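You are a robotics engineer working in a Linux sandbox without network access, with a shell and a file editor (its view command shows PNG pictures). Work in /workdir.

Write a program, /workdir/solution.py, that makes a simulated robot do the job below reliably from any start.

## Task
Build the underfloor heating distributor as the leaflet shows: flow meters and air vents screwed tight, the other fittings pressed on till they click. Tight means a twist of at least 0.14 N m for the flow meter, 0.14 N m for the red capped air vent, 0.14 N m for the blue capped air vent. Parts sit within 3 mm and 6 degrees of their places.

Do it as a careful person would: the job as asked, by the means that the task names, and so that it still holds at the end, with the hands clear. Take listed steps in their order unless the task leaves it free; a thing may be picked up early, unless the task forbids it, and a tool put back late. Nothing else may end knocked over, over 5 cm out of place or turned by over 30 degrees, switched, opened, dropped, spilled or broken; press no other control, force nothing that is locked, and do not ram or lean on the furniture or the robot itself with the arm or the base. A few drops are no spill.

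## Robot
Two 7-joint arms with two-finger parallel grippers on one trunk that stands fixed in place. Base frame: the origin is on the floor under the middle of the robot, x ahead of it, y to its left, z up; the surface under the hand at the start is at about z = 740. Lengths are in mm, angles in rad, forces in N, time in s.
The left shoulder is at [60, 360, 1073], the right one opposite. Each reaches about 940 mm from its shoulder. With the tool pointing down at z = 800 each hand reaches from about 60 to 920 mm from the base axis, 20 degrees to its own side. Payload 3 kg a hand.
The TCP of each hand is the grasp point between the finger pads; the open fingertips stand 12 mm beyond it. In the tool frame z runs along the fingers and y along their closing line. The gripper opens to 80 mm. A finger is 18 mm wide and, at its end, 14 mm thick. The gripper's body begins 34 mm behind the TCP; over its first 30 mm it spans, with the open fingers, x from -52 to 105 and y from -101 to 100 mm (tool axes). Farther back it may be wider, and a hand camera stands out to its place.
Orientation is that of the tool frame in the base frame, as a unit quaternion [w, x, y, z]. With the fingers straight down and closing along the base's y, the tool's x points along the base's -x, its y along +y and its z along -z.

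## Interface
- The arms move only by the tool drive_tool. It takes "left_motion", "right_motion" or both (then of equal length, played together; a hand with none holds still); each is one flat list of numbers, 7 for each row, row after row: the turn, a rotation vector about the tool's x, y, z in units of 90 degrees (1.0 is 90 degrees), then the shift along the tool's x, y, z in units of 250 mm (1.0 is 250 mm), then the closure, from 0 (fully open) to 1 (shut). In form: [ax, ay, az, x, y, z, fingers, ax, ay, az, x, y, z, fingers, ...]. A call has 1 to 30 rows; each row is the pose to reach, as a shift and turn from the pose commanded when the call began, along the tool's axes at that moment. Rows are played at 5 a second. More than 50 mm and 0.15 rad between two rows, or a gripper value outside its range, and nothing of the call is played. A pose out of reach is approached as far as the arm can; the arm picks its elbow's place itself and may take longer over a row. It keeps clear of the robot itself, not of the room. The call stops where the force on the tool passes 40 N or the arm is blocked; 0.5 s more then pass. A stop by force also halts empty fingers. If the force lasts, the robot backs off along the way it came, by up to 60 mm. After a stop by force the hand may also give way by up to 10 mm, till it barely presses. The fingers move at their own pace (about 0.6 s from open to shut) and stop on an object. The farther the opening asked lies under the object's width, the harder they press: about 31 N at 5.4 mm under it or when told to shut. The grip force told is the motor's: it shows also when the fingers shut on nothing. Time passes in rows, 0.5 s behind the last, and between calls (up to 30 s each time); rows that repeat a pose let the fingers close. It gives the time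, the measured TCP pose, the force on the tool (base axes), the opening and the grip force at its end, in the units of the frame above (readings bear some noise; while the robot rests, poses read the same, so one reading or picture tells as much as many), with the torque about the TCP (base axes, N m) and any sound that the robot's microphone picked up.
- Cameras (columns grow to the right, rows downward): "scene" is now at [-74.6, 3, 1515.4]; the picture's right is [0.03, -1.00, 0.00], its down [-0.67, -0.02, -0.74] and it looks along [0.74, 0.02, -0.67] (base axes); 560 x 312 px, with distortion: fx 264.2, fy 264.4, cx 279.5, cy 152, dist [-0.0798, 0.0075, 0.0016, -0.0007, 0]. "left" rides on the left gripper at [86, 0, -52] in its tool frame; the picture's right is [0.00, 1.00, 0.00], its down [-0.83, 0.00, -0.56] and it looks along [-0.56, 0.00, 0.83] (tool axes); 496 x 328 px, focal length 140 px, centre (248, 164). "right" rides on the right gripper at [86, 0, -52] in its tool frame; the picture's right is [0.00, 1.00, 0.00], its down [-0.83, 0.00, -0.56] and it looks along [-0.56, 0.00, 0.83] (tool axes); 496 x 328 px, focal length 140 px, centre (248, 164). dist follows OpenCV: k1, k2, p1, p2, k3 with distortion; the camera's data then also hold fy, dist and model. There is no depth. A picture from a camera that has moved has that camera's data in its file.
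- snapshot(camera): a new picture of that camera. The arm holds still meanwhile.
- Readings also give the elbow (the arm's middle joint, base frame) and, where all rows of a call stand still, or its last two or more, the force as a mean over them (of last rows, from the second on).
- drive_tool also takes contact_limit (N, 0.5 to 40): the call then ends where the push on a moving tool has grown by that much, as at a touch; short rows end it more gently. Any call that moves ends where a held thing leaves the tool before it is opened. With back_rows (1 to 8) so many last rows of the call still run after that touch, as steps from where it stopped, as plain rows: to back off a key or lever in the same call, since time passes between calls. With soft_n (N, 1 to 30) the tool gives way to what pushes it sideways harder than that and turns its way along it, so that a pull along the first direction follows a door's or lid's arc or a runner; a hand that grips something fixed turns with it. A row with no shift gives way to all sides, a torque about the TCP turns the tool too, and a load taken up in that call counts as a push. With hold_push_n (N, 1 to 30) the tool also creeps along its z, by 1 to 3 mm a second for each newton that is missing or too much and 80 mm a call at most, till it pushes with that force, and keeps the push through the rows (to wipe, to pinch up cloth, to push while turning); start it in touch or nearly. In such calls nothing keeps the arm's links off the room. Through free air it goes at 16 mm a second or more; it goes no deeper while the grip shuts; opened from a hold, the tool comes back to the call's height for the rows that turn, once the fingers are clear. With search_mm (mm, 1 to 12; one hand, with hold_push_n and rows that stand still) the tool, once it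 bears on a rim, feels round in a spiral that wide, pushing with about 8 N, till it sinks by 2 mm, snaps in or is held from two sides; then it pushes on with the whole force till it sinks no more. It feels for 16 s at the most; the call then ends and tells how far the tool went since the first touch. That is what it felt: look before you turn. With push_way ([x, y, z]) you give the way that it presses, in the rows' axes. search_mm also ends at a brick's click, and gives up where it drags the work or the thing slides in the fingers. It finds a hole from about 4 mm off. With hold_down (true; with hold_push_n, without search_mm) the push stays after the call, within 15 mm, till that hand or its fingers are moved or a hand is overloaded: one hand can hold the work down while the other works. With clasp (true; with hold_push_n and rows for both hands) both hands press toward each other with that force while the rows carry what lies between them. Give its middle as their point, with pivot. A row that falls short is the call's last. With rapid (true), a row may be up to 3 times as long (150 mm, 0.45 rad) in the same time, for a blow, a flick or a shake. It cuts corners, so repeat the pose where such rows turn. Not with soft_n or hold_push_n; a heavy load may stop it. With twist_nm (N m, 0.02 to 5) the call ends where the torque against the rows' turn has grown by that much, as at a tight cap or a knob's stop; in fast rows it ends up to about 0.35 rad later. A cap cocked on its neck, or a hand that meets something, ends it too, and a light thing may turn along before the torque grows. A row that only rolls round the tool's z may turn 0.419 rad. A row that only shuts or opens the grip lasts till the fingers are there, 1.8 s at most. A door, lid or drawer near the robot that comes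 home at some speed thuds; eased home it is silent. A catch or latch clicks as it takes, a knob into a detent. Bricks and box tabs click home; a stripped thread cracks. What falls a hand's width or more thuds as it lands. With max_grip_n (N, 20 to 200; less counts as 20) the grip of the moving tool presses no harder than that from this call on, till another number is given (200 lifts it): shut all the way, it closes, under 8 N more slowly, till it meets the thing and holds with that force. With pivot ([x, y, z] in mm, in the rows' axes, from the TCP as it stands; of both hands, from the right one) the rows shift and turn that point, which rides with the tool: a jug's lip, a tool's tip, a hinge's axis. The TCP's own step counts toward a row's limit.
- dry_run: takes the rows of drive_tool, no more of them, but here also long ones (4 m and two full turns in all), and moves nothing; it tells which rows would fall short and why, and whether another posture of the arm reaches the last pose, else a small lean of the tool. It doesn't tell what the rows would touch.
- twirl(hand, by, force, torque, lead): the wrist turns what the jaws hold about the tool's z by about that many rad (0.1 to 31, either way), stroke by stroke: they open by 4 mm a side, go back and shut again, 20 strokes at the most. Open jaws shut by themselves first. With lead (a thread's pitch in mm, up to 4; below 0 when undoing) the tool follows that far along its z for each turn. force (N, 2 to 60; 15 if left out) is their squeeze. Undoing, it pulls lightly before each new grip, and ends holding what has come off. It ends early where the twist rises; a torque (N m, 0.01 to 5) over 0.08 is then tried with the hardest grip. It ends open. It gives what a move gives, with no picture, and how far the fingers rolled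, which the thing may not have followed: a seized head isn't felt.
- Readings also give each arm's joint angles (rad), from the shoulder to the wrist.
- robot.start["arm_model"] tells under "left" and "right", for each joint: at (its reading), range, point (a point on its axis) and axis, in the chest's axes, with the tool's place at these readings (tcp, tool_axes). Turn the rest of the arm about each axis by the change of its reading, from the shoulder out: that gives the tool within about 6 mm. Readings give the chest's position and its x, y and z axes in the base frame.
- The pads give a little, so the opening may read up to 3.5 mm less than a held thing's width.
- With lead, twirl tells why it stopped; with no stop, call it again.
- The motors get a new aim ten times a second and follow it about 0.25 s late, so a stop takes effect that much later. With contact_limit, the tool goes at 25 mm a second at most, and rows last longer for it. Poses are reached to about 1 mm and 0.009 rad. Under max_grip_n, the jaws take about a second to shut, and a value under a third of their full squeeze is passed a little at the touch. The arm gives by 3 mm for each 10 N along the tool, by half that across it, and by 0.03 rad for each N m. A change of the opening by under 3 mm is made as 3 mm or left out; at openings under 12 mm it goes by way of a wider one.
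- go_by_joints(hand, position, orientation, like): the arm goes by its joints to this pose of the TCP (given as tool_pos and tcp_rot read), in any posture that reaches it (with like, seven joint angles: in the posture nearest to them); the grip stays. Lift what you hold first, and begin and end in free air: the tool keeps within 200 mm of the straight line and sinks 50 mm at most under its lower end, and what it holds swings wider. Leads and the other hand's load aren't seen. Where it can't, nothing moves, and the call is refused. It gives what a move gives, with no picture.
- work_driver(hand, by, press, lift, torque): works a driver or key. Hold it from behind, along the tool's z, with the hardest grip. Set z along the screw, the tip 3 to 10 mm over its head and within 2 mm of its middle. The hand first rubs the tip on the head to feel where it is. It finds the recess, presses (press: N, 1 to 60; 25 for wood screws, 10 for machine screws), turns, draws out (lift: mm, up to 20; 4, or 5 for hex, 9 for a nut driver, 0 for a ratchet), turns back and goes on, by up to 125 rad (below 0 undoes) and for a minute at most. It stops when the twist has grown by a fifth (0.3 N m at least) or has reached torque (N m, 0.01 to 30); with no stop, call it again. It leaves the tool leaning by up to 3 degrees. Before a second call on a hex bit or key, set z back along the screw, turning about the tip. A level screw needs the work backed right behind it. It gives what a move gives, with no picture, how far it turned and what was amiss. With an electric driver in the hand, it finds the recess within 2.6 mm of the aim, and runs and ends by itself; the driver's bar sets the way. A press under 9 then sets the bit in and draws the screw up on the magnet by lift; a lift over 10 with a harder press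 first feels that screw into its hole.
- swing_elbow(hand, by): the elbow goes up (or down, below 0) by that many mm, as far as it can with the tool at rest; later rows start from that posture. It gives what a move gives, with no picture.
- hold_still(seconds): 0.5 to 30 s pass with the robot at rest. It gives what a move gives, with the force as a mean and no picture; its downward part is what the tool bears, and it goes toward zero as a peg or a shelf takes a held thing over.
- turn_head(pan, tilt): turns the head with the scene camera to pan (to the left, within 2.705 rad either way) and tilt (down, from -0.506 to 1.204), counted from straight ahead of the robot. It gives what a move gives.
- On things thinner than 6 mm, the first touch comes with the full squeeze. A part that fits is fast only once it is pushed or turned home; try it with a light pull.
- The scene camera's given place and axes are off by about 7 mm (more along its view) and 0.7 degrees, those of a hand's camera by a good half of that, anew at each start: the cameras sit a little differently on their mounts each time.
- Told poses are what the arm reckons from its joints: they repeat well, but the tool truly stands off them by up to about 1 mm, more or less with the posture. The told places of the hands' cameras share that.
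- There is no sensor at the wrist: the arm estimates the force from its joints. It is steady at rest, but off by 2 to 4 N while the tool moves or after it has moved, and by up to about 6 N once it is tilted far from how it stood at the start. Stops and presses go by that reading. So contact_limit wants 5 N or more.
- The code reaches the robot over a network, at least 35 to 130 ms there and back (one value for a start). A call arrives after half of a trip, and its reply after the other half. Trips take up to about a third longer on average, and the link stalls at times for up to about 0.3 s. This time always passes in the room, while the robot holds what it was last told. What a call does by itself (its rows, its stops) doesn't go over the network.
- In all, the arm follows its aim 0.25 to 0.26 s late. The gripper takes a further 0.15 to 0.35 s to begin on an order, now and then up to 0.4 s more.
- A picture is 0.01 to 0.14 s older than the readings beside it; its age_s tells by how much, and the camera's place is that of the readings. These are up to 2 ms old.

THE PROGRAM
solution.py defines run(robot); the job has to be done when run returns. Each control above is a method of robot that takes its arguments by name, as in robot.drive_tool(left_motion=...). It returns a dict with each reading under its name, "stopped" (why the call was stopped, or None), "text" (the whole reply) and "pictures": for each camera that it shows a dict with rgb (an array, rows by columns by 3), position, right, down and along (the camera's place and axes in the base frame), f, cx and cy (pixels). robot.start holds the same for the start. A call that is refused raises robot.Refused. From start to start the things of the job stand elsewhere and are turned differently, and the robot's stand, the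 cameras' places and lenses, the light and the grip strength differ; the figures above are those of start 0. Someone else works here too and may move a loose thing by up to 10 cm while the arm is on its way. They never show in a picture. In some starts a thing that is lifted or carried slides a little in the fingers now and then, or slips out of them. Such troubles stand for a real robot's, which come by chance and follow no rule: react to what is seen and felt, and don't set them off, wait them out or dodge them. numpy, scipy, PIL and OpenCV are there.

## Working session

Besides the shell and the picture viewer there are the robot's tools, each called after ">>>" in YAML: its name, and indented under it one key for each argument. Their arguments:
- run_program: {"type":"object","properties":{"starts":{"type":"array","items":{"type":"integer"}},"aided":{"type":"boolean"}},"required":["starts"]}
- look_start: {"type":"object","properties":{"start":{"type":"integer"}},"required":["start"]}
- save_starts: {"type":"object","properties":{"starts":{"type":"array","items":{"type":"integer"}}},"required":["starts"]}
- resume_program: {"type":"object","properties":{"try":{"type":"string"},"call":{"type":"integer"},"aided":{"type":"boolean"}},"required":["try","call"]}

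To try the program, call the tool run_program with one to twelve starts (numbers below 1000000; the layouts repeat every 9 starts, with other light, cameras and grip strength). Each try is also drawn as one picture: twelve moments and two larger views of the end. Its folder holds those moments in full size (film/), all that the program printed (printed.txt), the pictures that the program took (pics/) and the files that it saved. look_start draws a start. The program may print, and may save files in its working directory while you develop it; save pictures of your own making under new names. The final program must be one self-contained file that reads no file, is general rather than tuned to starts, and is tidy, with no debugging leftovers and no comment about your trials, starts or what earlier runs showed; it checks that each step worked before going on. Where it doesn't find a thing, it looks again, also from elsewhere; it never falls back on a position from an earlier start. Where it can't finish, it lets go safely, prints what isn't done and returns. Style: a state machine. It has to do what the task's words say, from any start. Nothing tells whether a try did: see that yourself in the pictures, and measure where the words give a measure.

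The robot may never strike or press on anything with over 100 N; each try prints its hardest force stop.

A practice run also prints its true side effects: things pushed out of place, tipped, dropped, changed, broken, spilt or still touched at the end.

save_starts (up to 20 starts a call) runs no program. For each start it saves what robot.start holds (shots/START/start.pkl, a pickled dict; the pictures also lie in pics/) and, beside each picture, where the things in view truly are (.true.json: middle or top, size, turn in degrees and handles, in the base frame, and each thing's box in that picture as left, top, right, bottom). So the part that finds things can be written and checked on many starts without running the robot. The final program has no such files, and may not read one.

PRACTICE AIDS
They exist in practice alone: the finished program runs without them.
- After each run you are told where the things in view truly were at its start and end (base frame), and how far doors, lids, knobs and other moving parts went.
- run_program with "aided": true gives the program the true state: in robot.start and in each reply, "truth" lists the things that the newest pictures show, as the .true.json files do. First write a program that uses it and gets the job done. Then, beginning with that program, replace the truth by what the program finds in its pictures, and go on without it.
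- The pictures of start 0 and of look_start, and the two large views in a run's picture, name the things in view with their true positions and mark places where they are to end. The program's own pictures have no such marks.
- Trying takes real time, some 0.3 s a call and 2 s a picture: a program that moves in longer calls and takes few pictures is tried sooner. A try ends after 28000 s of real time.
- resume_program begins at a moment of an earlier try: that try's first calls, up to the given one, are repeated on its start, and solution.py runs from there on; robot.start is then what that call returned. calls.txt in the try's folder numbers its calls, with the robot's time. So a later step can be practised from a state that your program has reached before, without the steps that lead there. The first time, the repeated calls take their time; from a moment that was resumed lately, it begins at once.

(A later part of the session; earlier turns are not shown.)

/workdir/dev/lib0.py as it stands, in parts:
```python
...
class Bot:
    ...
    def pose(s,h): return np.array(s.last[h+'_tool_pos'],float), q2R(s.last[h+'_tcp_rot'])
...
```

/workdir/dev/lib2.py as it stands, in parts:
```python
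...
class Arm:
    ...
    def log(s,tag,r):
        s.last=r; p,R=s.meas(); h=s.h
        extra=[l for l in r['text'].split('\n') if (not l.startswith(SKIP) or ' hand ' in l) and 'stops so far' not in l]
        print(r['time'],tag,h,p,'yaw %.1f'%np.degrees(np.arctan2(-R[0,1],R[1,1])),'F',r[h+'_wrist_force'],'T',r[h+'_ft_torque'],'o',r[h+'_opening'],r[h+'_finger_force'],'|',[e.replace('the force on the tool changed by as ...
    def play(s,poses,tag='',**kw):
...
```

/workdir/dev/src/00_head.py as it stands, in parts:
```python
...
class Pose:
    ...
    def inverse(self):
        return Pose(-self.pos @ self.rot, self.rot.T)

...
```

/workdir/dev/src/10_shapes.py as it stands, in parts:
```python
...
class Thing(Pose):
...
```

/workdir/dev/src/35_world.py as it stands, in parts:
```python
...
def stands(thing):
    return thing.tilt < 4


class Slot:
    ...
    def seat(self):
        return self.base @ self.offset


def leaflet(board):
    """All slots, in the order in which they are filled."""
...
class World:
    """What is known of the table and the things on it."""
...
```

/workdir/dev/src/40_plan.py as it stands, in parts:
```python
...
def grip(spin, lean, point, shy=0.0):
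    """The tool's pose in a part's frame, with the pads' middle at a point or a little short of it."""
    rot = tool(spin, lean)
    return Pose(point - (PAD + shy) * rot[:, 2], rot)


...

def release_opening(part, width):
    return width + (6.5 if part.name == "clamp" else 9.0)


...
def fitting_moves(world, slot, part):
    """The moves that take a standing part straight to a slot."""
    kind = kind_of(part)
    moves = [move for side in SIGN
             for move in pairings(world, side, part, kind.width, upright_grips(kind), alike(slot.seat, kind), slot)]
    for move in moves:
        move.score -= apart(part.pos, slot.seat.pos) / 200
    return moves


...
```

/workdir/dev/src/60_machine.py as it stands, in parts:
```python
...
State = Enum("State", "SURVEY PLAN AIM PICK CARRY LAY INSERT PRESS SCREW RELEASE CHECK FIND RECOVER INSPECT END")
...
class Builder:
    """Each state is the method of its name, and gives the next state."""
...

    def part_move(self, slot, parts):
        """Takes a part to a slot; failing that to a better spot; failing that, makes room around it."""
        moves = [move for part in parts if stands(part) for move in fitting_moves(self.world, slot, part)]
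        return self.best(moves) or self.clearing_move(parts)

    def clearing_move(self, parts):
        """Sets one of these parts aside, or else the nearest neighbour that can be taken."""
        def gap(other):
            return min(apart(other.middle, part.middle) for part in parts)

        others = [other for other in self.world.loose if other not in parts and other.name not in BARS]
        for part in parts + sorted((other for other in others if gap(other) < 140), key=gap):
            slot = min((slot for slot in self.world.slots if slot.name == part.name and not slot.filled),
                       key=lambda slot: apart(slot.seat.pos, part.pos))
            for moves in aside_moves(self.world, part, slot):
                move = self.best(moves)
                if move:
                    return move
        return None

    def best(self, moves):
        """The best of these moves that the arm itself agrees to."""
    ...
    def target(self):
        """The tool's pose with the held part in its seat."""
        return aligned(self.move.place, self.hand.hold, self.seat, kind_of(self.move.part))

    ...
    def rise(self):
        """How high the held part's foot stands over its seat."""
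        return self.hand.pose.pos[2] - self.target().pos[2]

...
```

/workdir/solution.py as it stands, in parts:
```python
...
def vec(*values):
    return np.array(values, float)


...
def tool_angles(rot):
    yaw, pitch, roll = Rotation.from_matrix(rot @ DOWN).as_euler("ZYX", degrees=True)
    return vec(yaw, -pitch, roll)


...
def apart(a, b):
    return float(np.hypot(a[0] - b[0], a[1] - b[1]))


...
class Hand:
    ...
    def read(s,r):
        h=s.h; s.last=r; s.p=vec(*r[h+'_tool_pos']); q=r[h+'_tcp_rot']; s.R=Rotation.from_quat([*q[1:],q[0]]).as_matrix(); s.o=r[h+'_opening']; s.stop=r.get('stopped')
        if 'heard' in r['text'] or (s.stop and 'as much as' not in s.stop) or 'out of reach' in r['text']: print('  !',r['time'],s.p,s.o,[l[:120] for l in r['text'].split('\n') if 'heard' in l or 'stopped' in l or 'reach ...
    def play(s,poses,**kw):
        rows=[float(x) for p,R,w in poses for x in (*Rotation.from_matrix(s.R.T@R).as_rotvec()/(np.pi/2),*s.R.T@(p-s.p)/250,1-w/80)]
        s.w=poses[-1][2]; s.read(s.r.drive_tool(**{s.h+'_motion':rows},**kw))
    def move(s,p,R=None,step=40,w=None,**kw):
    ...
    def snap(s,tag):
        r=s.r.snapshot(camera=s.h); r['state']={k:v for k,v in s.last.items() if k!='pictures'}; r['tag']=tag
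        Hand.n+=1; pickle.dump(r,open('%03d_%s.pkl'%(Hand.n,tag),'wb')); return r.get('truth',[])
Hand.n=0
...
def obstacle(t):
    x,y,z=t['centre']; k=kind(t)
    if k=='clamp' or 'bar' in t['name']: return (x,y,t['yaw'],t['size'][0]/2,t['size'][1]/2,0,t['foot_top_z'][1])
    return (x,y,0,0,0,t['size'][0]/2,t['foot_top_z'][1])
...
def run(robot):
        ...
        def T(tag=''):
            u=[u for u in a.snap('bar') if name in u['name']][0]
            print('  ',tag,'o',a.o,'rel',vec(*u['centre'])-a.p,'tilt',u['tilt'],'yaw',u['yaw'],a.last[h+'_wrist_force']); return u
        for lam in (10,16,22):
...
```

```bash
cd /workdir/dev; df -h /workdir | tail -1; du -sh ../runs; ls ../runs/024_start10/pics | head -5; head -5 ../runs/024_start10/calls.txt | cut -c1-200; python3 - <<'E'
s=open('src/60_machine.py').read()
old=s[s.index("    def part_move(self, slot, parts):"):s.index("    def clearing_move")]
new='''    def part_move(self, slot, parts):
        """Takes a part to a slot; failing that to a better spot; failing that, makes room around it."""
        slots = [other for other in self.world.slots if other.name == "clamp" == slot.name and not other.filled]
        moves = [move for slot in slots or [slot] for part in parts if stands(part)
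                 for move in fitting_moves(self.world, slot, part)]
        return self.best(moves) or self.clearing_move(parts)

'''
s=s.replace(old,new)
open('src/60_machine.py','w').write(s)
s=open('src/40_plan.py').read()
s=s.replace("move.score -= apart(part.pos, slot.seat.pos) / 200","move.score -= apart(part.pos, slot.seat.pos) / 100")
open('src/40_plan.py','w').write(s)
E
cat > build.sh <<'E'
#!/bin/bash
# usage: build.sh [final] | build.sh [extra dev files...]
cd /workdir/dev
if [ "$1" = final ]; then cat src/*.py > ../solution.py; else cat src/*.py debug.py "$@" > ../solution.py; fi
python3 -m py_compile ../solution.py && wc -l ../solution.py
E
chmod +x build.sh
cat > debug.py <<'E'


# ======== development only
import pickle, traceback, time as _time
np.set_printoptions(precision=1, suppress=True, linewidth=200)
class D:
    n = 0; t = 0.0; state = ''; calls = 0; log = open('log.txt', 'w'); truth = []; b = None; events = []
def L(*a):
    print('%7.1f c%d %-8s' % (D.t, D.calls, D.state), *a, file=D.log, flush=True)
def P_(p): return '%s%s' % (p.pos.round(1), tool_angles(p.rot).round(1))
def T_(t): return '%s %s tilt %.1f yaw %.1f' % (getattr(t, 'name', ''), t.pos.round(1), t.tilt, t.yaw)
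def pack(w):
    f = lambda t: (t.name, t.pos, t.rot)
    return dict(table=w.table, board=w.board and f(w.board), rests=[f(t) for t in w.rests], loose=[f(t) for t in w.loose],
                missing=[f(t) for t in w.missing], slots=[(s.filled, f(s.part)) for s in w.slots])
def unpack(d):
    g = lambda t: Thing(t[0], Pose(t[1], t[2])); w = World(d['table'])
    if d['board']:
        w.board = g(d['board']); w.slots = leaflet(w.board)
        w.rests, w.loose, w.missing = ([g(t) for t in d[k]] for k in ('rests', 'loose', 'missing'))
        for s, (filled, t) in zip(w.slots, d['slots']): s.filled = filled; s.part.put(g(t))
    return w
class Spy:
    def __init__(s, r): s.r = r; s.start = r.start; s.Refused = r.Refused; D.t = r.start['time']
    def __getattr__(s, name):
        def call(**kw):
            D.calls += 1; x = getattr(s.r, name)(**kw); D.t = x.get('time', D.t)
            notes = [l[:230] for l in x['text'].split('\n') if 'heard' in l or 'stopped' in l or 'out of reach' in l or 'short' in l]
            if name == 'drive_tool':
                h = 'left' if 'left_motion' in kw else 'right'; q = x[h + '_tcp_rot']
                L('   drive', h[0], len(kw[h + '_motion']) // 7, {k: v for k, v in kw.items() if 'motion' not in k} or '', vec(*x[h + '_tool_pos']),
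                  tool_angles(Rotation.from_quat([*q[1:], q[0]]).as_matrix()), 'o', x[h + '_opening'], 'F', x[h + '_wrist_force'], 'Tz', x[h + '_ft_torque'][2],
                  [n.replace('; the commanded pose is now the measured one', '') for n in notes] or '')
                D.last = x
            elif name == 'snapshot':
                D.n += 1; h = kw['camera']; b = D.b; a = b.hands[h]; D.truth = x.get('truth', [])
                pic = dict(x['pictures'][h]); pic['rgb'] = cv2.imencode('.png', pic['rgb'])[1]
                pickle.dump(dict(picture=pic, side=h, pose=(a.pose.pos, a.pose.rot), opening=a.opening, mount=a.mount, truth=D.truth, world=pack(b.world),
                                 part=b.move and (b.move.part.name, b.move.part.pos, b.move.part.rot)), open('%03d_%s.pk' % (D.n, D.state.lower()), 'wb'))
                near = [t for t in D.truth if b.move and b.move.part.name.split()[-1] in t['name'] and apart(t['centre'], b.move.part.middle) < 60]
                L('   look', D.n, *['%s %s z%s tilt %s yaw %s' % (t['name'][:14], t['centre'][:2], t['foot_top_z'][0], t['tilt'], t['yaw']) for t in near])
            else: L('  ', name, x['text'][:600].replace('\n', ' | '))
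            return x
        return call
_settle = settle
def settle(thing, views, ways_off, *a, **k):
    fit = _settle(thing, views, ways_off, *a, **k); m = D.b and D.b.move
    if fit.points and (D.state in ('AIM', 'CHECK', 'INSERT', 'CARRY', 'FIND', 'INSPECT') or m and thing is m.part or fit.share < 0.45 and fit.points > 15 and D.state != 'SURVEY'):
        L('      fit', T_(fit.pose), 'moved', (fit.pose.pos - thing.pos).round(1), 'n', fit.points, 'share %.2f' % fit.share, len(views))
    return fit
_step = Builder.step
def step(self, state):
    D.b = self; D.state = state.name
    if state is State.PLAN:
        pickle.dump(dict(world=pack(self.world), mounts={h: a.mount for h, a in self.hands.items()}, asked={h: a.asked for h, a in self.hands.items()},
                         side=self.hand and self.hand.side), open('plan_%04d.pk' % D.calls, 'wb'))
    t0 = _time.process_time(); nxt = _step(self, state); m = self.move
    if state is State.PLAN and nxt in (State.AIM, State.PICK):
        L('MOVE', m.side, T_(m.part), 'pick', P_(m.pick), 'place', P_(m.place), 'slot' if m.slot else 'ASIDE', 'score %.1f' % m.score)
    if state is State.INSERT and self.hand.part: L('rise %.1f' % self.rise(), 'off', (self.hand.pose.pos - self.target().pos)[:2], 'tries', len(self.tries))
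    if state in (State.PRESS, State.SCREW) and self.hand.part: L('rise %.1f' % self.rise())
    if state is State.PICK and self.hand.part: L('hold', self.hand.hold.pos, 'planned', m.grip.inverse().pos)
    if nxt is State.RECOVER: L('TROUBLE')
    L('->', nxt.name, 'cpu %.1f' % (_time.process_time() - t0))
    return nxt
Builder.step = step
RESUME = None
def run(robot):
    b = Builder(Spy(robot)); D.b = b; t0 = _time.time()
    try:
        if RESUME:
            d = pickle.loads(RESUME); b.world = unpack(d['world']); b.hand = b.hands.get(d['side'])
            for h, a in b.hands.items(): a.mount = d['mounts'][h]; a.asked = d['asked'][h]
            b.run(State.PLAN)
        else: b.run()
    except Exception:
        print(traceback.format_exc()[-900:])
    print('robot %.0f s, real %.0f s, %d calls, %d pictures' % (D.t, _time.time() - t0, D.calls, D.n))
E
./build.sh
```

```text
/dev/vda        252G  2.4G   79G   3% /
1023M	../runs
000_left.json
000_left.png
000_right.json
000_right.png
000_scene.json
1 1.8 s drive_tool
2 1.8 s snapshot
3 3.8 s drive_tool
4 3.8 s snapshot
5 6.0 s drive_tool
1637 ../solution.py
```

>>> run_program:
  starts: [0]
  aided: true

```text
start 0: the program did not end by itself; ended at 16931 s after 26152 calls; force stops 0; side effects: none; picture: runs/025_start0/film.png
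truly, at the start (base frame, mm): red banded manifold bar middle [930.0, 258.0, 778.0], turned -90.0 degrees; blue banded manifold bar middle [930.0, -267.0, 778.0], turned -90.0 degrees; bar clamp middle [566.0, 288.0, 747.0], turned -123.0 degrees; bar clamp middle [606.0, 342.0, 747.0], turned -94.0 degrees; bar clamp middle [598.0, -376.0, 747.0], turned -52.0 degrees; bar clamp middle [744.0, -388.0, 747.0], turned -95.0 degrees; flow meter middle [729.0, 214.0, 769.0], turned -76.0 degrees; flow meter middle [835.0, 234.0, 769.0], turned -120.0 degrees; flow meter middle [856.0, 337.0, 769.0], turned -126.0 degrees; valve actuator middle [847.0, -238.0, 765.0], turned -81.0 degrees; valve actuator middle [746.0, -205.0, 765.0], turned -112.0 degrees; valve actuator middle [857.0, -348.0, 765.0], turned -60.0 degrees; red capped air vent middle [764.0, 160.0, 764.0], turned -65.0 degrees; blue capped air vent middle [833.0, -167.0, 764.0], turned -117.0 degrees; red dial thermometer middle [730.0, 291.0, 751.0], turned -97.0 degrees; blue dial thermometer middle [734.0, -290.0, 751.0], turned -63.0 degrees
truly, at the end (base frame, mm): red banded manifold bar middle [806.0, -3.0, 820.0], turned -90.0 degrees; blue banded manifold bar middle [710.0, -2.0, 792.0], turned -90.0 degrees; bar clamp middle [710.0, 63.0, 820.0], turned -90.0 degrees; bar clamp middle [806.0, 63.0, 848.0], turned -90.0 degrees; bar clamp middle [710.0, -113.0, 820.0], turned -90.0 degrees; bar clamp middle [806.0, -113.0, 848.0], turned -90.0 degrees; flow meter middle [583.0, 214.0, 769.0], turned -75.0 degrees; flow meter middle [806.0, -26.0, 870.0], turned -119.0 degrees; flow meter middle [856.0, 337.0, 769.0], turned -126.0 degrees; valve actuator middle [582.0, -175.0, 765.0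], turned -86.0 degrees; valve actuator middle [746.0, -205.0, 765.0], turned -112.0 degrees; valve actuator middle [857.0, -348.0, 765.0], turned -60.0 degrees; red capped air vent middle [583.0, 125.0, 764.0], turned -58.0 degrees; blue capped air vent middle [583.0, -85.0, 764.0], turned -144.0 degrees; red dial thermometer middle [730.0, 291.0, 751.0], turned -97.0 degrees; blue dial thermometer middle [734.0, -290.0, 751.0], turned -63.0 degrees
```

```bash
cd /workdir; ls runs | tail -3; ls runs/025_start0 | head -20; wc runs/025_start0/log.txt; cat runs/025_start0/printed.txt | head; head -150 runs/025_start0/log.txt | cut -c1-220
```

```text
024_start8
024_start9
025_start0
001_survey.pk
002_survey.pk
003_survey.pk
004_survey.pk
005_survey.pk
006_survey.pk
007_survey.pk
008_survey.pk
009_survey.pk
010_survey.pk
011_survey.pk
012_survey.pk
013_survey.pk
014_survey.pk
015_survey.pk
016_survey.pk
017_survey.pk
018_survey.pk
019_survey.pk
020_survey.pk
  37571  973994 5217828 runs/025_start0/log.txt
    4.2 c1 SURVEY      drive l 18  [559.8 260.1 899.5] [ 0.  -0.1  0. ] o 80.0 F [1.1, 0.1, 2.3] Tz 0.06 
    4.2 c2 SURVEY      look 1
    6.7 c3 SURVEY      drive l 9  [760.1 129.7 931.3] [-0.1 10.1 -0.1] o 80.0 F [0.1, 0.9, 1.0] Tz 0.11 
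    6.7 c4 SURVEY      look 2
    9.4 c5 SURVEY      drive l 10  [758.9 400.4 919.6] [ 0.2 10.1  0.1] o 80.0 F [1.2, -0.4, 0.6] Tz -0.07 
    9.4 c6 SURVEY      look 3
   12.8 c7 SURVEY      drive l 14  [719.7 330.4 900.6] [70.   0.1  0.1] o 80.0 F [0.4, 0.3, 0.7] Tz -0.03 
   12.8 c8 SURVEY      look 4
   18.4 c9 SURVEY      drive l 25  [719.9 259.8 899.9] [-80.2   0.2  -0.1] o 80.0 F [-0.1, -0.1, 0.1] Tz -0.06 
   18.4 c10 SURVEY      look 5
   20.6 c11 SURVEY      drive l 8  [560.5 199.6 880. ] [-69.8 -19.9  -0. ] o 80.0 F [-0.5, -0.2, 0.3] Tz -0.1 
   20.6 c12 SURVEY      look 6
   24.1 c13 SURVEY      drive l 14  [519.8 180.3 859.7] [ -0.2 -25.2   0.3] o 80.0 F [0.5, 0.4, 0.9] Tz -0.16 
   24.1 c14 SURVEY      look 7
   26.5 c15 SURVEY      drive l 9  [519.9 280.  870.2] [ 0.   0.4 25. ] o 80.0 F [1.1, -0.3, 0.0] Tz 0.03 
   26.5 c16 SURVEY      look 8
   29.4 c17 SURVEY      drive l 11  [520.3 159.5 870.2] [ -0.   -0.1 -25.1] o 80.0 F [-0.6, 0.8, 0.8] Tz 0.03 
   29.4 c18 SURVEY      look 9
   32.7 c19 SURVEY      drive l 13  [559.4 220.3 860.2] [60.2 15.3  0. ] o 80.0 F [-0.1, -0.7, 1.6] Tz 0.02 
   32.7 c20 SURVEY      look 10
   37.6 c21 SURVEY      drive l 13  [451.4 480.2 948.9] [-0.3 -0.1 -0.5] o 80.0 F [1.2, 0.3, 0.6] Tz -0.06 
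   41.6 c22 SURVEY      drive r 17  [ 560.4 -259.5  899.9] [ 0.1 -0.   0. ] o 80.0 F [-0.5, 0.6, 2.5] Tz -0.04 
   41.6 c23 SURVEY      look 11
   44.0 c24 SURVEY      drive r 9  [ 760.3 -130.3  930.8] [-0.2 10.  -0.1] o 80.0 F [0.5, -0.1, 0.3] Tz -0.13 
   44.0 c25 SURVEY      look 12
   46.8 c26 SURVEY      drive r 10  [ 760.1 -400.2  918.8] [ 0.4 10.  -0.1] o 80.0 F [1.2, 0.8, 0.2] Tz -0.13 
   46.8 c27 SURVEY      look 13
   50.2 c28 SURVEY      drive r 14  [ 720.3 -329.9  900.2] [-70.   -0.3   0.2] o 80.0 F [0.4, -0.8, -1.1] Tz -0.2 
   50.2 c29 SURVEY      look 14
   55.8 c30 SURVEY      drive r 25  [ 720.4 -260.1  900. ] [80.  -0.2 -0. ] o 80.0 F [-0.9, -0.9, 0.7] Tz -0.07 
   55.8 c31 SURVEY      look 15
   58.0 c32 SURVEY      drive r 8  [ 560.3 -199.4  880.2] [ 69.7 -19.8  -0.1] o 80.0 F [0.7, -0.1, -1.8] Tz -0.18 
   58.0 c33 SURVEY      look 16
   61.3 c34 SURVEY      drive r 13  [ 520.1 -180.1  860.7] [ -0.1 -25.4  -0.2] o 80.0 F [-0.5, -0.7, -2.2] Tz -0.22 
   61.3 c35 SURVEY      look 17
   63.7 c36 SURVEY      drive r 9  [ 519.5 -279.8  869.4] [ -0.1   0.2 -24.6] o 80.0 F [0.9, 1.0, -1.2] Tz -0.13 
   63.7 c37 SURVEY      look 18
   66.5 c38 SURVEY      drive r 11  [ 520.  -160.4  869.1] [ 0.2 -0.1 24.7] o 80.0 F [0.8, -0.9, -1.7] Tz -0.02 
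   66.5 c39 SURVEY      look 19
   69.8 c40 SURVEY      drive r 13  [ 559.7 -220.7  859.9] [-60.1  14.9  -0.1] o 80.0 F [-0.1, 0.8, -1.0] Tz -0.13 
   69.8 c41 SURVEY      look 20
   69.8 c41 SURVEY   -> PLAN cpu 11.5
   69.8 c42 PLAN        dry_run every row is in reach
   69.8 c42 PLAN     MOVE right actuator [ 847.1 -237.7  739.9] tilt 0.0 yaw 124.6 pick [ 846.3 -238.   775.3][19.6 15.  -0. ] place [ 582.  -175.   775.3][15. 15.  0.] ASIDE score 9.4
   69.8 c42 PLAN     -> PICK cpu 0.9
   84.7 c43 PICK        drive r 16  [ 846.3 -237.3  826.2] [19.7 15.  -0.1] o 53.0 F [0.8, 0.4, 0.7] Tz -0.11 
   84.7 c44 PICK        look 21 valve actuator [847.0, -238.0] z740.0 tilt 0 yaw -81.0
   84.7 c44 PICK           fit actuator [ 847.6 -237.8  739.9] tilt 0.0 yaw 124.6 moved [ 0.5 -0.1  0. ] n 98 share 0.96 1
   88.2 c45 PICK        drive r 7 {'contact_limit': 8.0} [ 847.2 -237.7  775.9] [19.7 15.1  0.1] o 53.0 F [1.3, -0.2, -0.2] Tz -0.02 
   88.2 c46 PICK        look 22 valve actuator [847.0, -238.0] z740.0 tilt 0 yaw -81.0
   88.2 c46 PICK           fit actuator [ 847.  -237.9  739.9] tilt 0.0 yaw 124.6 moved [-0.6 -0.1  0. ] n 86 share 0.76 1
   88.2 c46 PICK           fit actuator [ 847.3 -237.8  739.9] tilt 0.0 yaw 124.6 moved [-0.3 -0.1  0. ] n 184 share 0.86 2
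   89.8 c47 PICK        drive r 2 {'max_grip_n': 200} [ 847.2 -237.7  775.8] [19.7 15.1  0.1] o 38.2 F [1.2, -0.1, -0.2] Tz -0.04 
   89.8 c47 PICK     hold [ 9.3 -0.  34.6] planned [ 8.3 -0.  34.4]
   89.8 c47 PICK     -> CARRY cpu 0.2
   93.6 c48 CARRY       drive r 16  [ 582.  -174.2  785.6] [15.  15.2 -0.1] o 38.2 F [0.5, -0.4, -0.6] Tz -0.06 
   93.6 c48 CARRY    -> LAY cpu 0.0
   95.7 c49 LAY         drive r 8 {'contact_limit': 8.0} [ 582.4 -174.5  775.8] [15.  15.2 -0. ] o 38.2 F [0.0, 1.7, 5.1] Tz -0.04 
   97.5 c50 LAY         drive r 2  [ 582.4 -174.5  775.8] [15.  15.1 -0. ] o 53.2 F [1.5, 1.1, 0.7] Tz -0.01 
   99.1 c51 LAY         drive r 5  [ 581.8 -174.7  823.7] [14.9 14.9  0.1] o 53.2 F [0.9, -0.7, 0.4] Tz 0.06 
   99.1 c52 LAY         look 23 valve actuator [582.0, -175.0] z740.0 tilt 0 yaw -86.0
   99.1 c52 LAY            fit actuator [ 582.4 -174.8  739.9] tilt 0.0 yaw 119.9 moved [-0.1 -0.4  0. ] n 97 share 0.97 1
   99.1 c52 LAY      -> PLAN cpu 0.1
   99.1 c53 PLAN        dry_run every row is in reach
   99.1 c53 PLAN     MOVE right blue vent [ 833.1 -165.9  739.9] tilt 0.0 yaw -139.0 pick [ 833.  -166.8  774.3][86. 15.  0.] place [582.3 -85.5 774.3][60. 15.  0.] ASIDE score 5.5
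   99.1 c53 PLAN     -> PICK cpu 0.5
  103.1 c54 PICK        drive r 14  [ 833.1 -167.2  825.8] [85.8 15.   0.2] o 42.2 F [-0.3, 0.9, 0.1] Tz -0.1 
  103.1 c55 PICK        look 24 blue capped ai [833.0, -167.0] z740.0 tilt 0 yaw -117.0
  103.1 c55 PICK           fit blue vent [ 833.2 -166.4  739.9] tilt 0.0 yaw -139.0 moved [ 0.1 -0.5  0. ] n 86 share 0.88 1
  106.5 c56 PICK        drive r 7 {'contact_limit': 8.0} [ 833.4 -167.2  774.5] [85.7 15.1 -0.4] o 42.2 F [-0.7, 0.2, 0.0] Tz -0.09 
  106.5 c57 PICK        look 25 blue capped ai [833.0, -167.0] z740.0 tilt 0 yaw -117.0
  106.5 c57 PICK           fit blue vent [ 833.2 -166.3  739.9] tilt 0.0 yaw -139.0 moved [-0.   0.1  0. ] n 87 share 0.79 1
  106.5 c57 PICK           fit blue vent [ 833.2 -166.4  740. ] tilt 0.0 yaw -139.0 moved [-0.  -0.   0.1] n 173 share 0.82 2
  108.4 c58 PICK        drive r 2 {'max_grip_n': 200} [ 833.4 -167.2  774.6] [86.2 15.1 -0.4] o 27.9 F [-0.1, -0.1, -0.8] Tz -0.01 
  108.4 c58 PICK     hold [ 8.3 -0.  33.6] planned [ 8.   0.  33.4]
  108.4 c58 PICK     -> CARRY cpu 0.2
  112.8 c59 CARRY       drive r 19  [582.8 -85.6 800.5] [60.2 15.   0.1] o 27.9 F [-0.2, 0.9, -0.9] Tz -0.09 
  112.8 c59 CARRY    -> LAY cpu 0.0
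  115.5 c60 LAY         drive r 9 {'contact_limit': 8.0} [582.5 -84.8 774.6] [59.6 15.2  0. ] o 27.9 F [-0.1, 1.6, 3.1] Tz -0.06 
  116.9 c61 LAY         drive r 2  [581.9 -84.9 772.5] [59.6 15.2  0. ] o 43.0 F [-1.2, 1.2, 0.3] Tz 0.04 
  118.4 c62 LAY         drive r 5  [582.  -85.1 825.6] [59.6 15.2  0. ] o 43.0 F [0.0, -0.4, -2.0] Tz -0.02 
  118.4 c63 LAY         look 26 blue capped ai [583.0, -85.0] z740.0 tilt 0 yaw -144.0
  118.4 c63 LAY            fit blue vent [583.  -84.3 739.9] tilt 0.0 yaw -165.4 moved [ 0.1 -0.3  0. ] n 86 share 0.86 1
  118.4 c63 LAY      -> PLAN cpu 0.1
  118.4 c64 PLAN        dry_run every row is in reach
  123.0 c65 PLAN        drive r 15  [ 450.7 -479.1  953. ] [-0.  -0.2 -0.5] o 80.0 F [-0.4, 0.0, -2.1] Tz -0.04 
  123.0 c65 PLAN     MOVE left red vent [763.3 161.3 739.9] tilt 0.0 yaw 37.6 pick [763.3 161.3 770.4][-52.4  -0.    0. ] place [582.6 125.3 770.4][-45.  -0.   0.] ASIDE score 9.9
  123.0 c65 PLAN     -> PICK cpu 0.6
  128.3 c66 PICK        drive l 20  [763.7 164.7 822.4] [-52.1  -0.2   0.2] o 43.0 F [0.7, -0.5, 1.2] Tz 0.1 
  128.3 c67 PICK        look 27 red capped air [764.0, 160.0] z740.0 tilt 0 yaw -65.0
  128.3 c67 PICK           fit red vent [763.1 161.1 739.9] tilt 0.0 yaw 37.6 moved [-0.2 -0.2  0. ] n 83 share 0.83 1
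  131.7 c68 PICK        drive l 7 {'contact_limit': 8.0} [762.9 161.  770.2] [-52.1  -0.2   0.2] o 43.0 F [0.7, -1.1, 2.0] Tz -0.04 
  131.7 c69 PICK        look 28 red capped air [764.0, 160.0] z740.0 tilt 0 yaw -65.0
  131.7 c69 PICK           fit red vent [763.1 161.  739.9] tilt 0.0 yaw 37.6 moved [ 0. -0.  0.] n 67 share 0.75 1
  131.7 c69 PICK           fit red vent [763.1 161.2 740. ] tilt 0.0 yaw 37.6 moved [-0.   0.1  0.1] n 151 share 0.79 2
  133.7 c70 PICK        drive l 2 {'max_grip_n': 200} [762.9 160.5 770.2] [-52.1   0.2  -0.2] o 27.9 F [0.6, -0.4, 1.4] Tz -0.1 
  133.7 c70 PICK     hold [ 0.5 -0.  30.2] planned [ 0.   0.  30.5]
  133.7 c70 PICK     -> CARRY cpu 0.2
  136.6 c71 CARRY       drive l 12  [582.6 126.2 780.4] [-45.3  -0.    0.1] o 27.9 F [0.1, 0.1, -0.8] Tz -0.01 
  136.6 c71 CARRY    -> LAY cpu 0.0
  138.8 c72 LAY         drive l 8 {'contact_limit': 8.0} [582.4 125.5 770.6] [-44.9  -0.1   0.1] o 27.9 F [-1.8, 1.2, 3.8] Tz -0.21 
  140.6 c73 LAY         drive l 2  [582.4 125.5 770.6] [-44.8  -0.    0.1] o 43.0 F [-0.2, 0.3, 0.1] Tz -0.2 
  142.1 c74 LAY         drive l 5  [582.9 125.1 822. ] [-44.8  -0.    0.1] o 43.0 F [0.7, 0.4, 2.0] Tz -0.05 
  142.1 c75 LAY         look 29 red capped air [583.0, 125.0] z740.0 tilt 0 yaw -58.0
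  142.1 c75 LAY            fit red vent [582.5 125.3 739.9] tilt 0.0 yaw 45.1 moved [ 0.5 -0.7  0. ] n 82 share 0.87 1
  142.1 c75 LAY      -> PLAN cpu 0.1
  142.1 c76 PLAN        dry_run every row is in reach
  146.2 c77 PLAN        drive l 14  [451.6 480.8 950.7] [-0.2 -0.2 -0.1] o 80.0 F [0.8, 0.8, 0.4] Tz -0.09 
  146.2 c77 PLAN     MOVE right blue bar [ 930.  -289.5  765.9] tilt 0.0 yaw -0.4 pick [ 926.5 -266.6  788.2][-82.2 -13.8  31. ] place [709.7  -1.7 803.1][-90. -16.   0.] slot score -10.7
  146.2 c77 PLAN     -> AIM cpu 0.6
  151.3 c78 AIM         drive r 22  [664.3  -1.  826.9] [-89.7 -16.    0.1] o 60.1 F [0.0, -0.2, -1.0] Tz -0.16 
  151.3 c79 AIM         look 30 blue banded ma [930.0, -267.0] z748.0 tilt 0 yaw -90.0
  153.0 c80 AIM         drive r 5  [710.   -3.  825.7] [-90.3 -16.   -0.5] o 60.1 F [-2.4, 0.2, -1.3] Tz -0.15 
  153.0 c81 AIM         look 31 blue banded ma [930.0, -267.0] z748.0 tilt 0 yaw -90.0
  153.0 c81 AIM            fit board [757.5 -24.7 739.9] tilt 0.0 yaw 0.0 moved [-0.3 -0.  -0. ] n 408 share 0.70 2
  153.0 c81 AIM      -> PICK cpu 0.1
  156.5 c82 PICK        drive r 13  [ 891.9 -269.9  849.2] [-88.5  -3.5  30.3] o 63.1 F [2.0, 0.3, 0.8] Tz 0.11 
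  156.5 c83 PICK        look 32 blue banded ma [930.0, -267.0] z748.0 tilt 0 yaw -90.0
  156.5 c83 PICK           fit blue bar [ 930.2 -289.9  765.9] tilt 0.0 yaw 0.4 moved [ 0.2 -0.3  0. ] n 361 share 0.79 1
  160.6 c84 PICK        drive r 8 {'contact_limit': 8.0} [ 925.2 -266.3  788.6] [-87.5  -3.5  30.3] o 63.1 F [0.8, 1.3, -0.7] Tz 0.07 
  160.6 c85 PICK        look 33 blue banded ma [930.0, -267.0] z748.0 tilt 0 yaw -90.0
  160.6 c85 PICK           fit blue bar [ 929.4 -289.3  765.9] tilt 0.0 yaw 0.2 moved [-0.8  0.5  0. ] n 194 share 0.55 1
  162.7 c86 PICK        drive r 2 {'max_grip_n': 200} [ 926.4 -265.7  796.3] [-87.6  -3.6  30.1] o 36.8 F [-1.9, 0.8, 8.9] Tz -0.17 
  164.7 c87 PICK        drive r 6  [ 926.8 -267.   796.7] [-81.3 -13.3  31.3] o 35.1 F [-4.6, -0.1, 21.1] Tz 0.06 
  166.5 c88 PICK        drive r 6  [ 928.1 -266.3  786.4] [-81.5 -13.2  31.3] o 32.0 F [4.6, 2.0, 15.7] Tz 0.24 
  167.5 c89 PICK        drive r 2  [ 924.6 -266.6  786.1] [-81.6 -14.2  30.9] o 32.0 F [5.5, 2.3, 12.3] Tz -0.13 
  167.5 c89 PICK     hold [-28.4   0.   16. ] planned [-27.9  -8.   13.9]
  167.5 c89 PICK     -> CARRY cpu 0.2
  171.9 c90 CARRY       drive r 19  [709.2  -1.4 856.8] [-90.1 -16.4  -0.5] o 32.0 F [-0.9, 0.5, -7.6] Tz -0.16 
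  171.9 c91 CARRY       look 34 blue banded ma [709.0, -1.0] z825.0 tilt 1 yaw -90.0
  171.9 c91 CARRY          fit blue bar [709.7 -22.  841.2] tilt 2.4 yaw 1.6 moved [0.7 2.2 7.8] n 96 share 0.62 1
  171.9 c91 CARRY          fit blue bar [709.  -25.7 831.6] tilt 3.5 yaw 0.0 moved [ 0.  -1.5  5.2] n 134 share 0.21 1
  171.9 c91 CARRY          fit blue bar [709. -25. 820.] tilt 0.7 yaw -0.1 moved [-0.  -0.9  0.6] n 178 share 0.01 1
  171.9 c91 CARRY    -> INSERT cpu 0.2
  175.6 c92 INSERT      drive r 24 {'contact_limit': 8.0} [708.4  -3.8 821.2] [-91.3 -13.6  -0.2] o 32.0 F [-0.9, -0.4, -5.6] Tz 0.21 ["stopped in row 12 (right hand): the force on the tool changed by as much as was aske
  176.6 c93 INSERT      drive r 2  [708.4  -3.4 823.7] [-91.3 -14.6   0.1] o 32.0 F [0.6, -0.7, -8.0] Tz 0.51 
  176.6 c94 INSERT      look 35 blue banded ma [709.0, -3.0] z786.0 tilt 2 yaw -91.0
  176.6 c94 INSERT         fit blue bar [708.2 -25.6 810.5] tilt 1.7 yaw -0.6 moved [-0.3 -1.2  1.7] n 88 share 0.85 1
  176.6 c94 INSERT         fit blue bar [708.3 -25.2 809.7] tilt 0.9 yaw -0.5 moved [-0.3 -0.7  7.9] n 100 share 0.72 1
  176.6 c94 INSERT         fit blue bar [708.  -25.4 801.7] tilt 2.8 yaw -0.9 moved [-0.5 -0.9  6.9] n 125 share 0.30 1
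  176.6 c94 INSERT   rise 30.0 off [-1.  -0.5] tries 13
  176.6 c94 INSERT   -> INSERT cpu 0.1
  177.7 c95 INSERT      drive r 2  [709.1  -3.2 829. ] [-91.8 -14.5   0.3] o 32.0 F [1.4, 0.5, -8.3] Tz 0.15 
  183.3 c96 INSERT      drive r 23 {'contact_limit': 8.0} [709.5  -3.2 793.9] [-90.2 -16.3   0.1] o 32.0 F [-1.5, -0.8, -4.3] Tz 0.04 ["stopped in row 23 (right hand): the force on the tool changed by as much as was aske
  183.3 c96 INSERT   rise 0.2 off [ 0.1 -0.3] tries 12
  183.3 c96 INSERT   -> RELEASE cpu 0.0
  184.6 c97 RELEASE     drive r 2  [708.9  -3.2 794. ] [-90.7 -16.3  -0. ] o 50.1 F [-1.0, 0.0, -1.0] Tz -0.07 
  186.2 c98 RELEASE     drive r 5  [709.3  -2.8 843. ] [-90.7 -15.9  -0.2] o 50.1 F [-0.4, -0.1, -1.3] Tz -0.28 
  186.2 c98 RELEASE  -> CHECK cpu 0.1
  186.2 c99 CHECK       look 36 blue banded ma [710.0, -2.0] z762.0 tilt 0 yaw -90.0
```

```bash
cd /workdir; sed -n 150,262p runs/025_start0/log.txt | grep -v -- "-> " | sed 's/the force on the tool changed by as much as was asked/touch/; s/stopped in row/row/' | cut -c1-200
```

```text
  186.2 c99 CHECK       look 36 blue banded ma [710.0, -2.0] z762.0 tilt 0 yaw -90.0
  186.2 c99 CHECK          fit blue bar [709.5 -25.5 779.6] tilt 0.0 yaw 0.0 moved [ 0.  -0.8 -0.3] n 284 share 0.80 1
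  186.2 c100 PLAN        dry_run left hand would fall short: row 8, 9, 10 (row 8: the arm would meet the other arm; short by 127.0 mm and 0.017 rad; no clear posture reaches the last pose from here; i
  186.2 c101 PLAN        dry_run left hand would fall short: row 8, 9, 10 (row 8: the arm would meet the other arm; short by 110.0 mm and 0.017 rad; no clear posture reaches the last pose from here; i
  186.2 c102 PLAN        dry_run left hand would fall short: row 8, 9, 10 (row 8: the arm would meet the other arm; short by 123.0 mm and 0.017 rad; no clear posture reaches the last pose from here; i
  186.2 c103 PLAN        dry_run left hand would fall short: row 8, 9, 10 (row 8: the arm would meet the other arm; short by 116.0 mm and 0.07 rad; no clear posture reaches the last pose from here; it
  186.2 c104 PLAN        dry_run left hand would fall short: row 8, 9, 10 (row 8: the arm would meet the other arm; short by 128.0 mm and 0.122 rad; no clear posture reaches the last pose from here; i
  186.2 c105 PLAN        dry_run left hand would fall short: row 8, 9, 10 (row 8: the arm would meet the other arm; short by 131.0 mm and 0.087 rad; no clear posture reaches the last pose from here; i
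  186.2 c106 PLAN        dry_run left hand would fall short: row 8, 9, 10 (row 8: the arm would meet the other arm; short by 127.0 mm and 0.017 rad; no clear posture reaches the last pose from here; i
  186.2 c107 PLAN        dry_run left hand would fall short: row 8, 9, 10 (row 8: the arm would meet the other arm; short by 110.0 mm and 0.017 rad; no clear posture reaches the last pose from here; i
  186.2 c108 PLAN        dry_run left hand would fall short: row 8, 9 (row 8: the arm would meet the other arm; short by 45.0 mm and 0.0 rad; another posture of the arm reaches the last pose)
  186.2 c109 PLAN        dry_run left hand would fall short: row 8, 9 (row 8: the arm would meet the other arm; short by 113.0 mm and 0.017 rad; another posture of the arm reaches the last pose)
  186.2 c110 PLAN        dry_run left hand would fall short: row 8, 9, 10 (row 8: the arm would meet the other arm; short by 131.0 mm and 0.017 rad; another posture of the arm reaches the last pose)
  186.2 c111 PLAN        dry_run left hand would fall short: row 8, 9, 10 (row 8: the arm would meet the other arm; short by 123.0 mm and 0.017 rad; no clear posture reaches the last pose from here; i
  186.2 c112 PLAN        dry_run left hand would fall short: row 8, 9, 10 (row 8: the arm would meet the other arm; short by 155.0 mm and 0.017 rad; another posture of the arm reaches the last pose)
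  186.2 c113 PLAN        dry_run left hand would fall short: row 8, 9, 10 (row 8: the arm would meet the other arm; short by 144.0 mm and 0.017 rad; another posture of the arm reaches the last pose)
  186.2 c114 PLAN        dry_run left hand would fall short: row 8, 9 (row 8: the arm would meet the other arm; short by 127.0 mm and 0.017 rad; another posture of the arm reaches the last pose)
  186.2 c115 PLAN        dry_run left hand would fall short: row 8, 9, 10 (row 8: the arm would meet the other arm; short by 152.0 mm and 0.105 rad; another posture of the arm reaches the last pose)
  186.2 c116 PLAN        dry_run left hand would fall short: row 8, 9, 10 (row 8: the arm would meet the other arm; short by 148.0 mm and 0.14 rad; another posture of the arm reaches the last pose)
  186.2 c117 PLAN        dry_run left hand would fall short: row 8, 9, 10 (row 8: the arm would meet the other arm; short by 151.0 mm and 0.105 rad; another posture of the arm reaches the last pose)
  186.2 c118 PLAN        dry_run left hand would fall short: row 8, 9, 10 (row 8: the arm would meet the other arm; short by 155.0 mm and 0.017 rad; another posture of the arm reaches the last pose)
  186.2 c119 PLAN        dry_run left hand would fall short: row 8, 9, 10 (row 8: the arm would meet the other arm; short by 144.0 mm and 0.017 rad; another posture of the arm reaches the last pose)
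  186.2 c120 PLAN        dry_run every row is in reach
  192.6 c121 PLAN        drive r 18  [ 449.1 -480.1  948.1] [-0.1  0.2  0.3] o 80.0 F [0.1, -0.2, -0.3] Tz -0.16 
  192.6 c121 PLAN     MOVE left flow meter [835.4 235.3 739.9] tilt 0.0 yaw 107.6 pick [834.8 235.9 781.3][-42.4  15.    0. ] place [542.1  35.9 781.3][-45.  15.   0.] ASIDE score 9.4
  197.2 c122 PICK        drive l 20  [834.1 234.8 825.8] [-42.6  15.    0.1] o 28.2 F [0.8, 0.3, 1.4] Tz -0.09 
  197.2 c123 PICK        look 37 flow meter [835.0, 234.0] z740.0 tilt 0 yaw -120.0
  197.2 c123 PICK           fit flow meter [834.9 234.7 739.9] tilt 0.0 yaw 107.6 moved [-0.5 -0.5  0. ] n 124 share 0.77 1
  200.3 c124 PICK        drive l 6 {'contact_limit': 8.0} [834.5 235.9 780.9] [-42.1  15.   -0. ] o 28.2 F [0.1, 1.2, 0.7] Tz -0.02 
  200.3 c125 PICK        look 38 flow meter [835.0, 234.0] z740.0 tilt 0 yaw -120.0
  200.3 c125 PICK           fit flow meter [834.8 234.8 739.9] tilt 0.0 yaw 107.6 moved [-0.2  0.1  0. ] n 126 share 0.79 1
  200.3 c125 PICK           fit flow meter [834.9 234.8 739.9] tilt 0.0 yaw 107.6 moved [-0.1  0.  -0. ] n 250 share 0.78 2
  201.6 c126 PICK        drive l 2 {'max_grip_n': 200} [834.5 235.8 780.9] [-42.1  15.   -0. ] o 14.0 F [0.3, 1.0, 0.8] Tz -0.01 
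  201.6 c126 PICK     hold [ 9.7 -0.  39.8] planned [ 9.8 -0.  40.2]
  206.2 c127 CARRY       drive l 20  [541.5  37.1 791.2] [-45.   14.8   0.1] o 14.0 F [0.0, -0.2, 0.7] Tz 0.07 
  208.3 c128 LAY         drive l 8 {'contact_limit': 8.0} [542.2  35.2 780.9] [-45.   15.1  -0.2] o 14.0 F [-0.1, 1.3, 4.5] Tz -0.06 
  209.5 c129 LAY         drive l 2  [542.   35.4 779.7] [-45.   15.1  -0.2] o 29.0 F [0.8, 1.2, 2.5] Tz -0.12 
  211.2 c130 LAY         drive l 5  [541.9  34.9 829.8] [-45.   15.1  -0.2] o 29.0 F [1.7, -0.2, 0.7] Tz -0.1 
  211.2 c131 LAY         look 39 flow meter [543.0, 34.0] z740.0 tilt 0 yaw -122.0
  211.2 c131 LAY            fit flow meter [542.4  34.3 739.9] tilt 0.0 yaw 104.9 moved [-0.4 -0.1  0. ] n 123 share 0.61 1
  211.2 c132 PLAN        dry_run every row is in reach
  211.2 c132 PLAN     MOVE left red bar [930.3 235.6 765.9] tilt 0.0 yaw 0.1 pick [926.8 263.4 787.9][ 78.7 -18.9 -31.9] place [805.7   3.2 830.9][ 90. -22.  -0.] slot score -11.9
  217.3 c133 AIM         drive l 24  [760.6   3.5 852.9] [ 89.8 -22.1  -0.1] o 60.1 F [1.6, 1.4, 0.6] Tz -0.07 
  217.3 c134 AIM         look 40 red banded man [930.0, 258.0] z748.0 tilt 0 yaw -90.0
  219.7 c135 AIM         drive l 5  [806.3   1.4 844.9] [ 90.1 -21.9  -0.1] o 60.1 F [0.6, 0.3, 2.2] Tz -0.14 
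  219.7 c136 AIM         look 41 red banded man [930.0, 258.0] z748.0 tilt 0 yaw -90.0
  219.7 c136 AIM            fit board [757.1 -24.7 740.5] tilt 0.0 yaw 0.0 moved [-0.6 -0.1  0.6] n 509 share 0.65 2
  223.0 c137 PICK        drive l 12  [891.7 275.9 847.1] [ 85.3  -8.8 -30. ] o 63.1 F [0.1, 0.7, 1.3] Tz 0.03 
  223.0 c138 PICK        look 42 red banded man [930.0, 258.0] z748.0 tilt 0 yaw -90.0
  223.0 c138 PICK           fit red bar [929.6 235.6 765.9] tilt 0.0 yaw -0.2 moved [-0.7 -0.   0. ] n 394 share 0.78 1
  227.1 c139 PICK        drive l 8 {'contact_limit': 8.0} [926.6 262.3 788.8] [ 84.6  -8.5 -30.6] o 63.1 F [0.2, -0.4, 1.9] Tz 0.17 
  227.1 c140 PICK        look 43 red banded man [930.0, 258.0] z748.0 tilt 0 yaw -90.0
  227.1 c140 PICK           fit red bar [929.1 235.2 765.9] tilt 0.0 yaw -0.1 moved [-0.6 -0.4  0. ] n 263 share 0.84 1
  229.1 c141 PICK        drive l 2 {'max_grip_n': 200} [927.1 261.9 796.4] [ 84.7  -8.6 -30.5] o 36.7 F [-5.2, -0.2, 13.4] Tz 0.1 
  230.9 c142 PICK        drive l 6  [926.6 263.3 795.5] [ 78.4 -17.7 -32.2] o 35.1 F [-5.1, 0.3, 22.6] Tz 0.05 
  233.2 c143 PICK        drive l 6  [928.6 262.8 787.7] [ 77.9 -19.3 -32.4] o 32.1 F [5.0, -1.1, 19.5] Tz -0.1 
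  233.9 c144 PICK        drive l 1  [924.7 263.2 787.4] [ 78.8 -19.4 -32.2] o 32.0 F [6.8, -0.9, 15.9] Tz 0.28 
  233.9 c144 PICK     hold [17.2  0.  31.7] planned [18.   8.  29.7]
  237.7 c145 CARRY       drive l 16  [803.    3.1 879.5] [ 90.4 -22.1   1. ] o 32.0 F [0.3, 1.1, -5.6] Tz -0.08 
  237.7 c146 CARRY       look 44 red banded man [803.0, -2.0] z844.0 tilt 1 yaw -90.0
  237.7 c146 CARRY          fit red bar [802.3 -25.1 863.6] tilt 0.9 yaw -0.9 moved [-0.3 -0.4  7. ] n 154 share 0.66 1
  237.7 c146 CARRY          fit red bar [802.3 -26.2 861.9] tilt 2.5 yaw -1.0 moved [-0.3 -1.5 12.3] n 174 share 0.53 1
  237.7 c146 CARRY          fit red bar [802.5 -26.7 849.3] tilt 3.5 yaw -0.5 moved [-0.1 -2.   6.7] n 216 share 0.10 1
  241.4 c147 INSERT      drive l 24 {'contact_limit': 8.0} [805.9   4.6 846.7] [ 90.2 -21.9  -0.2] o 32.0 F [4.7, -0.4, -3.7] Tz -0.37 ["row 13 (left hand): touch; the commanded pose now lies on the r
  242.4 c148 INSERT      drive l 2  [805.5   4.8 847.6] [ 89.9 -22.2  -0.3] o 32.0 F [8.3, -1.4, -6.6] Tz -0.67 
  242.4 c149 INSERT      look 45 red banded man [805.0, -1.0] z811.0 tilt 1 yaw -90.0
  242.4 c149 INSERT         fit red bar [805.2 -23.4 831.2] tilt 0.6 yaw -0.7 moved [ 0.1  0.  -0.5] n 177 share 0.66 1
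  242.4 c149 INSERT         fit red bar [805.2 -23.4 831.2] tilt 0.6 yaw -0.7 moved [0.  0.1 6.5] n 177 share 0.66 1
  242.4 c149 INSERT         fit red bar [805.2 -23.9 830.5] tilt 0.7 yaw -0.6 moved [ 0.  -0.5 12.8] n 191 share 0.62 1
  242.4 c149 INSERT   rise 23.0 off [0.3 1.1] tries 14
  243.8 c150 INSERT      drive l 3  [805.3   4.1 862.3] [ 90.9 -21.9  -0.1] o 32.0 F [1.2, 0.3, -6.0] Tz -0.07 
  248.9 c151 INSERT      drive l 23 {'contact_limit': 8.0} [805.9   4.  823.9] [ 90.3 -22.9  -0. ] o 32.0 F [-0.1, 1.1, 0.1] Tz -0.29 
  248.9 c151 INSERT   rise -0.7 off [0.7 0.3] tries 13
  250.5 c152 RELEASE     drive l 2  [806.5   3.4 822. ] [ 90.8 -22.9  -0.1] o 50.1 F [0.6, 1.3, 2.2] Tz -0.13 
  252.1 c153 RELEASE     drive l 5  [806.    3.7 872.1] [ 90.8 -22.8   0. ] o 50.1 F [1.6, 1.6, 1.0] Tz -0.01 
  252.1 c154 CHECK       look 46 red banded man [806.0, -2.0] z790.0 tilt 0 yaw -90.0
  252.1 c154 CHECK          fit red bar [805.1 -24.5 807.9] tilt 0.0 yaw 0.0 moved [ 0.   0.2 -0.6] n 252 share 0.80 1
  252.1 c155 PLAN        dry_run every row is in reach
  256.9 c156 PLAN        drive l 19  [451.3 480.4 949.7] [-0.1  0.  -0.3] o 80.0 F [0.5, 0.0, 0.4] Tz 0.12 
  256.9 c156 PLAN     MOVE right clamp [ 744.8 -386.8  739.9] tilt 0.0 yaw -5.7 pick [ 744.2 -386.8  758.4][-5.7 10.   0. ] place [ 805.2 -112.6  859.4][ 0. 10.  0.] slot score 6.6
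  261.2 c157 AIM         drive r 18  [ 805.5 -157.7  879.5] [0.  9.9 0. ] o 60.1 F [0.6, 0.8, 0.3] Tz -0.08 
  261.2 c158 AIM         look 47 bar clamp [744.0, -388.0] z740.0 tilt 0 yaw -95.0
  262.8 c159 AIM         drive r 5  [ 804.9 -112.5  878.8] [0.  9.9 0. ] o 60.1 F [-0.6, -0.7, -0.3] Tz -0.09 
  262.8 c160 AIM         look 48 bar clamp [744.0, -388.0] z740.0 tilt 0 yaw -95.0
  262.8 c160 AIM            fit board [757.9 -24.9 740.2] tilt 0.0 yaw 0.0 moved [ 0.2 -0.3  0.3] n 119 share 0.86 2
  266.1 c161 PICK        drive r 12  [ 744.9 -387.1  825.6] [-5.5 10.3  0.2] o 34.1 F [0.4, -0.7, -1.8] Tz 0.02 
  266.1 c162 PICK        look 49 bar clamp [744.0, -388.0] z740.0 tilt 0 yaw -95.0
  266.1 c162 PICK           fit clamp [ 744.5 -387.2  739.9] tilt 0.0 yaw -5.3 moved [-0.2 -0.4  0. ] n 62 share 0.89 1
  270.1 c163 PICK        drive r 8 {'contact_limit': 8.0} [ 743.7 -386.7  758. ] [-5.4  9.8  0.1] o 34.1 F [0.0, 0.3, -0.2] Tz -0.07 
  270.1 c164 PICK        look 50 bar clamp [744.0, -388.0] z740.0 tilt 0 yaw -95.0
  270.1 c164 PICK           fit clamp [ 744.3 -387.2  739.9] tilt 0.0 yaw -5.5 moved [-0.2  0.   0. ] n 62 share 0.82 1
  270.1 c164 PICK           fit clamp [ 745.1 -387.3  739.2] tilt 0.0 yaw -5.3 moved [ 0.5 -0.  -0.7] n 124 share 0.85 2
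  271.3 c165 PICK        drive r 2 {'max_grip_n': 200} [ 743.6 -387.1  757.9] [-5.4  9.8 -0.2] o 19.2 F [0.7, 0.6, 1.0] Tz -0.07 
  271.3 c165 PICK     hold [ 1.7  0.  18.6] planned [ 2.6 -0.  18.3]
  274.9 c166 CARRY       drive r 15  [ 804.5 -112.7  885.5] [0.1 9.8 0.1] o 19.2 F [0.7, 0.9, -0.3] Tz 0.02 
  278.1 c167 INSERT      drive r 12 {'contact_limit': 8.0} [ 805.7 -112.4  860. ] [0.1 9.9 0.1] o 19.2 F [-1.1, -0.7, 4.2] Tz -0.08 
```

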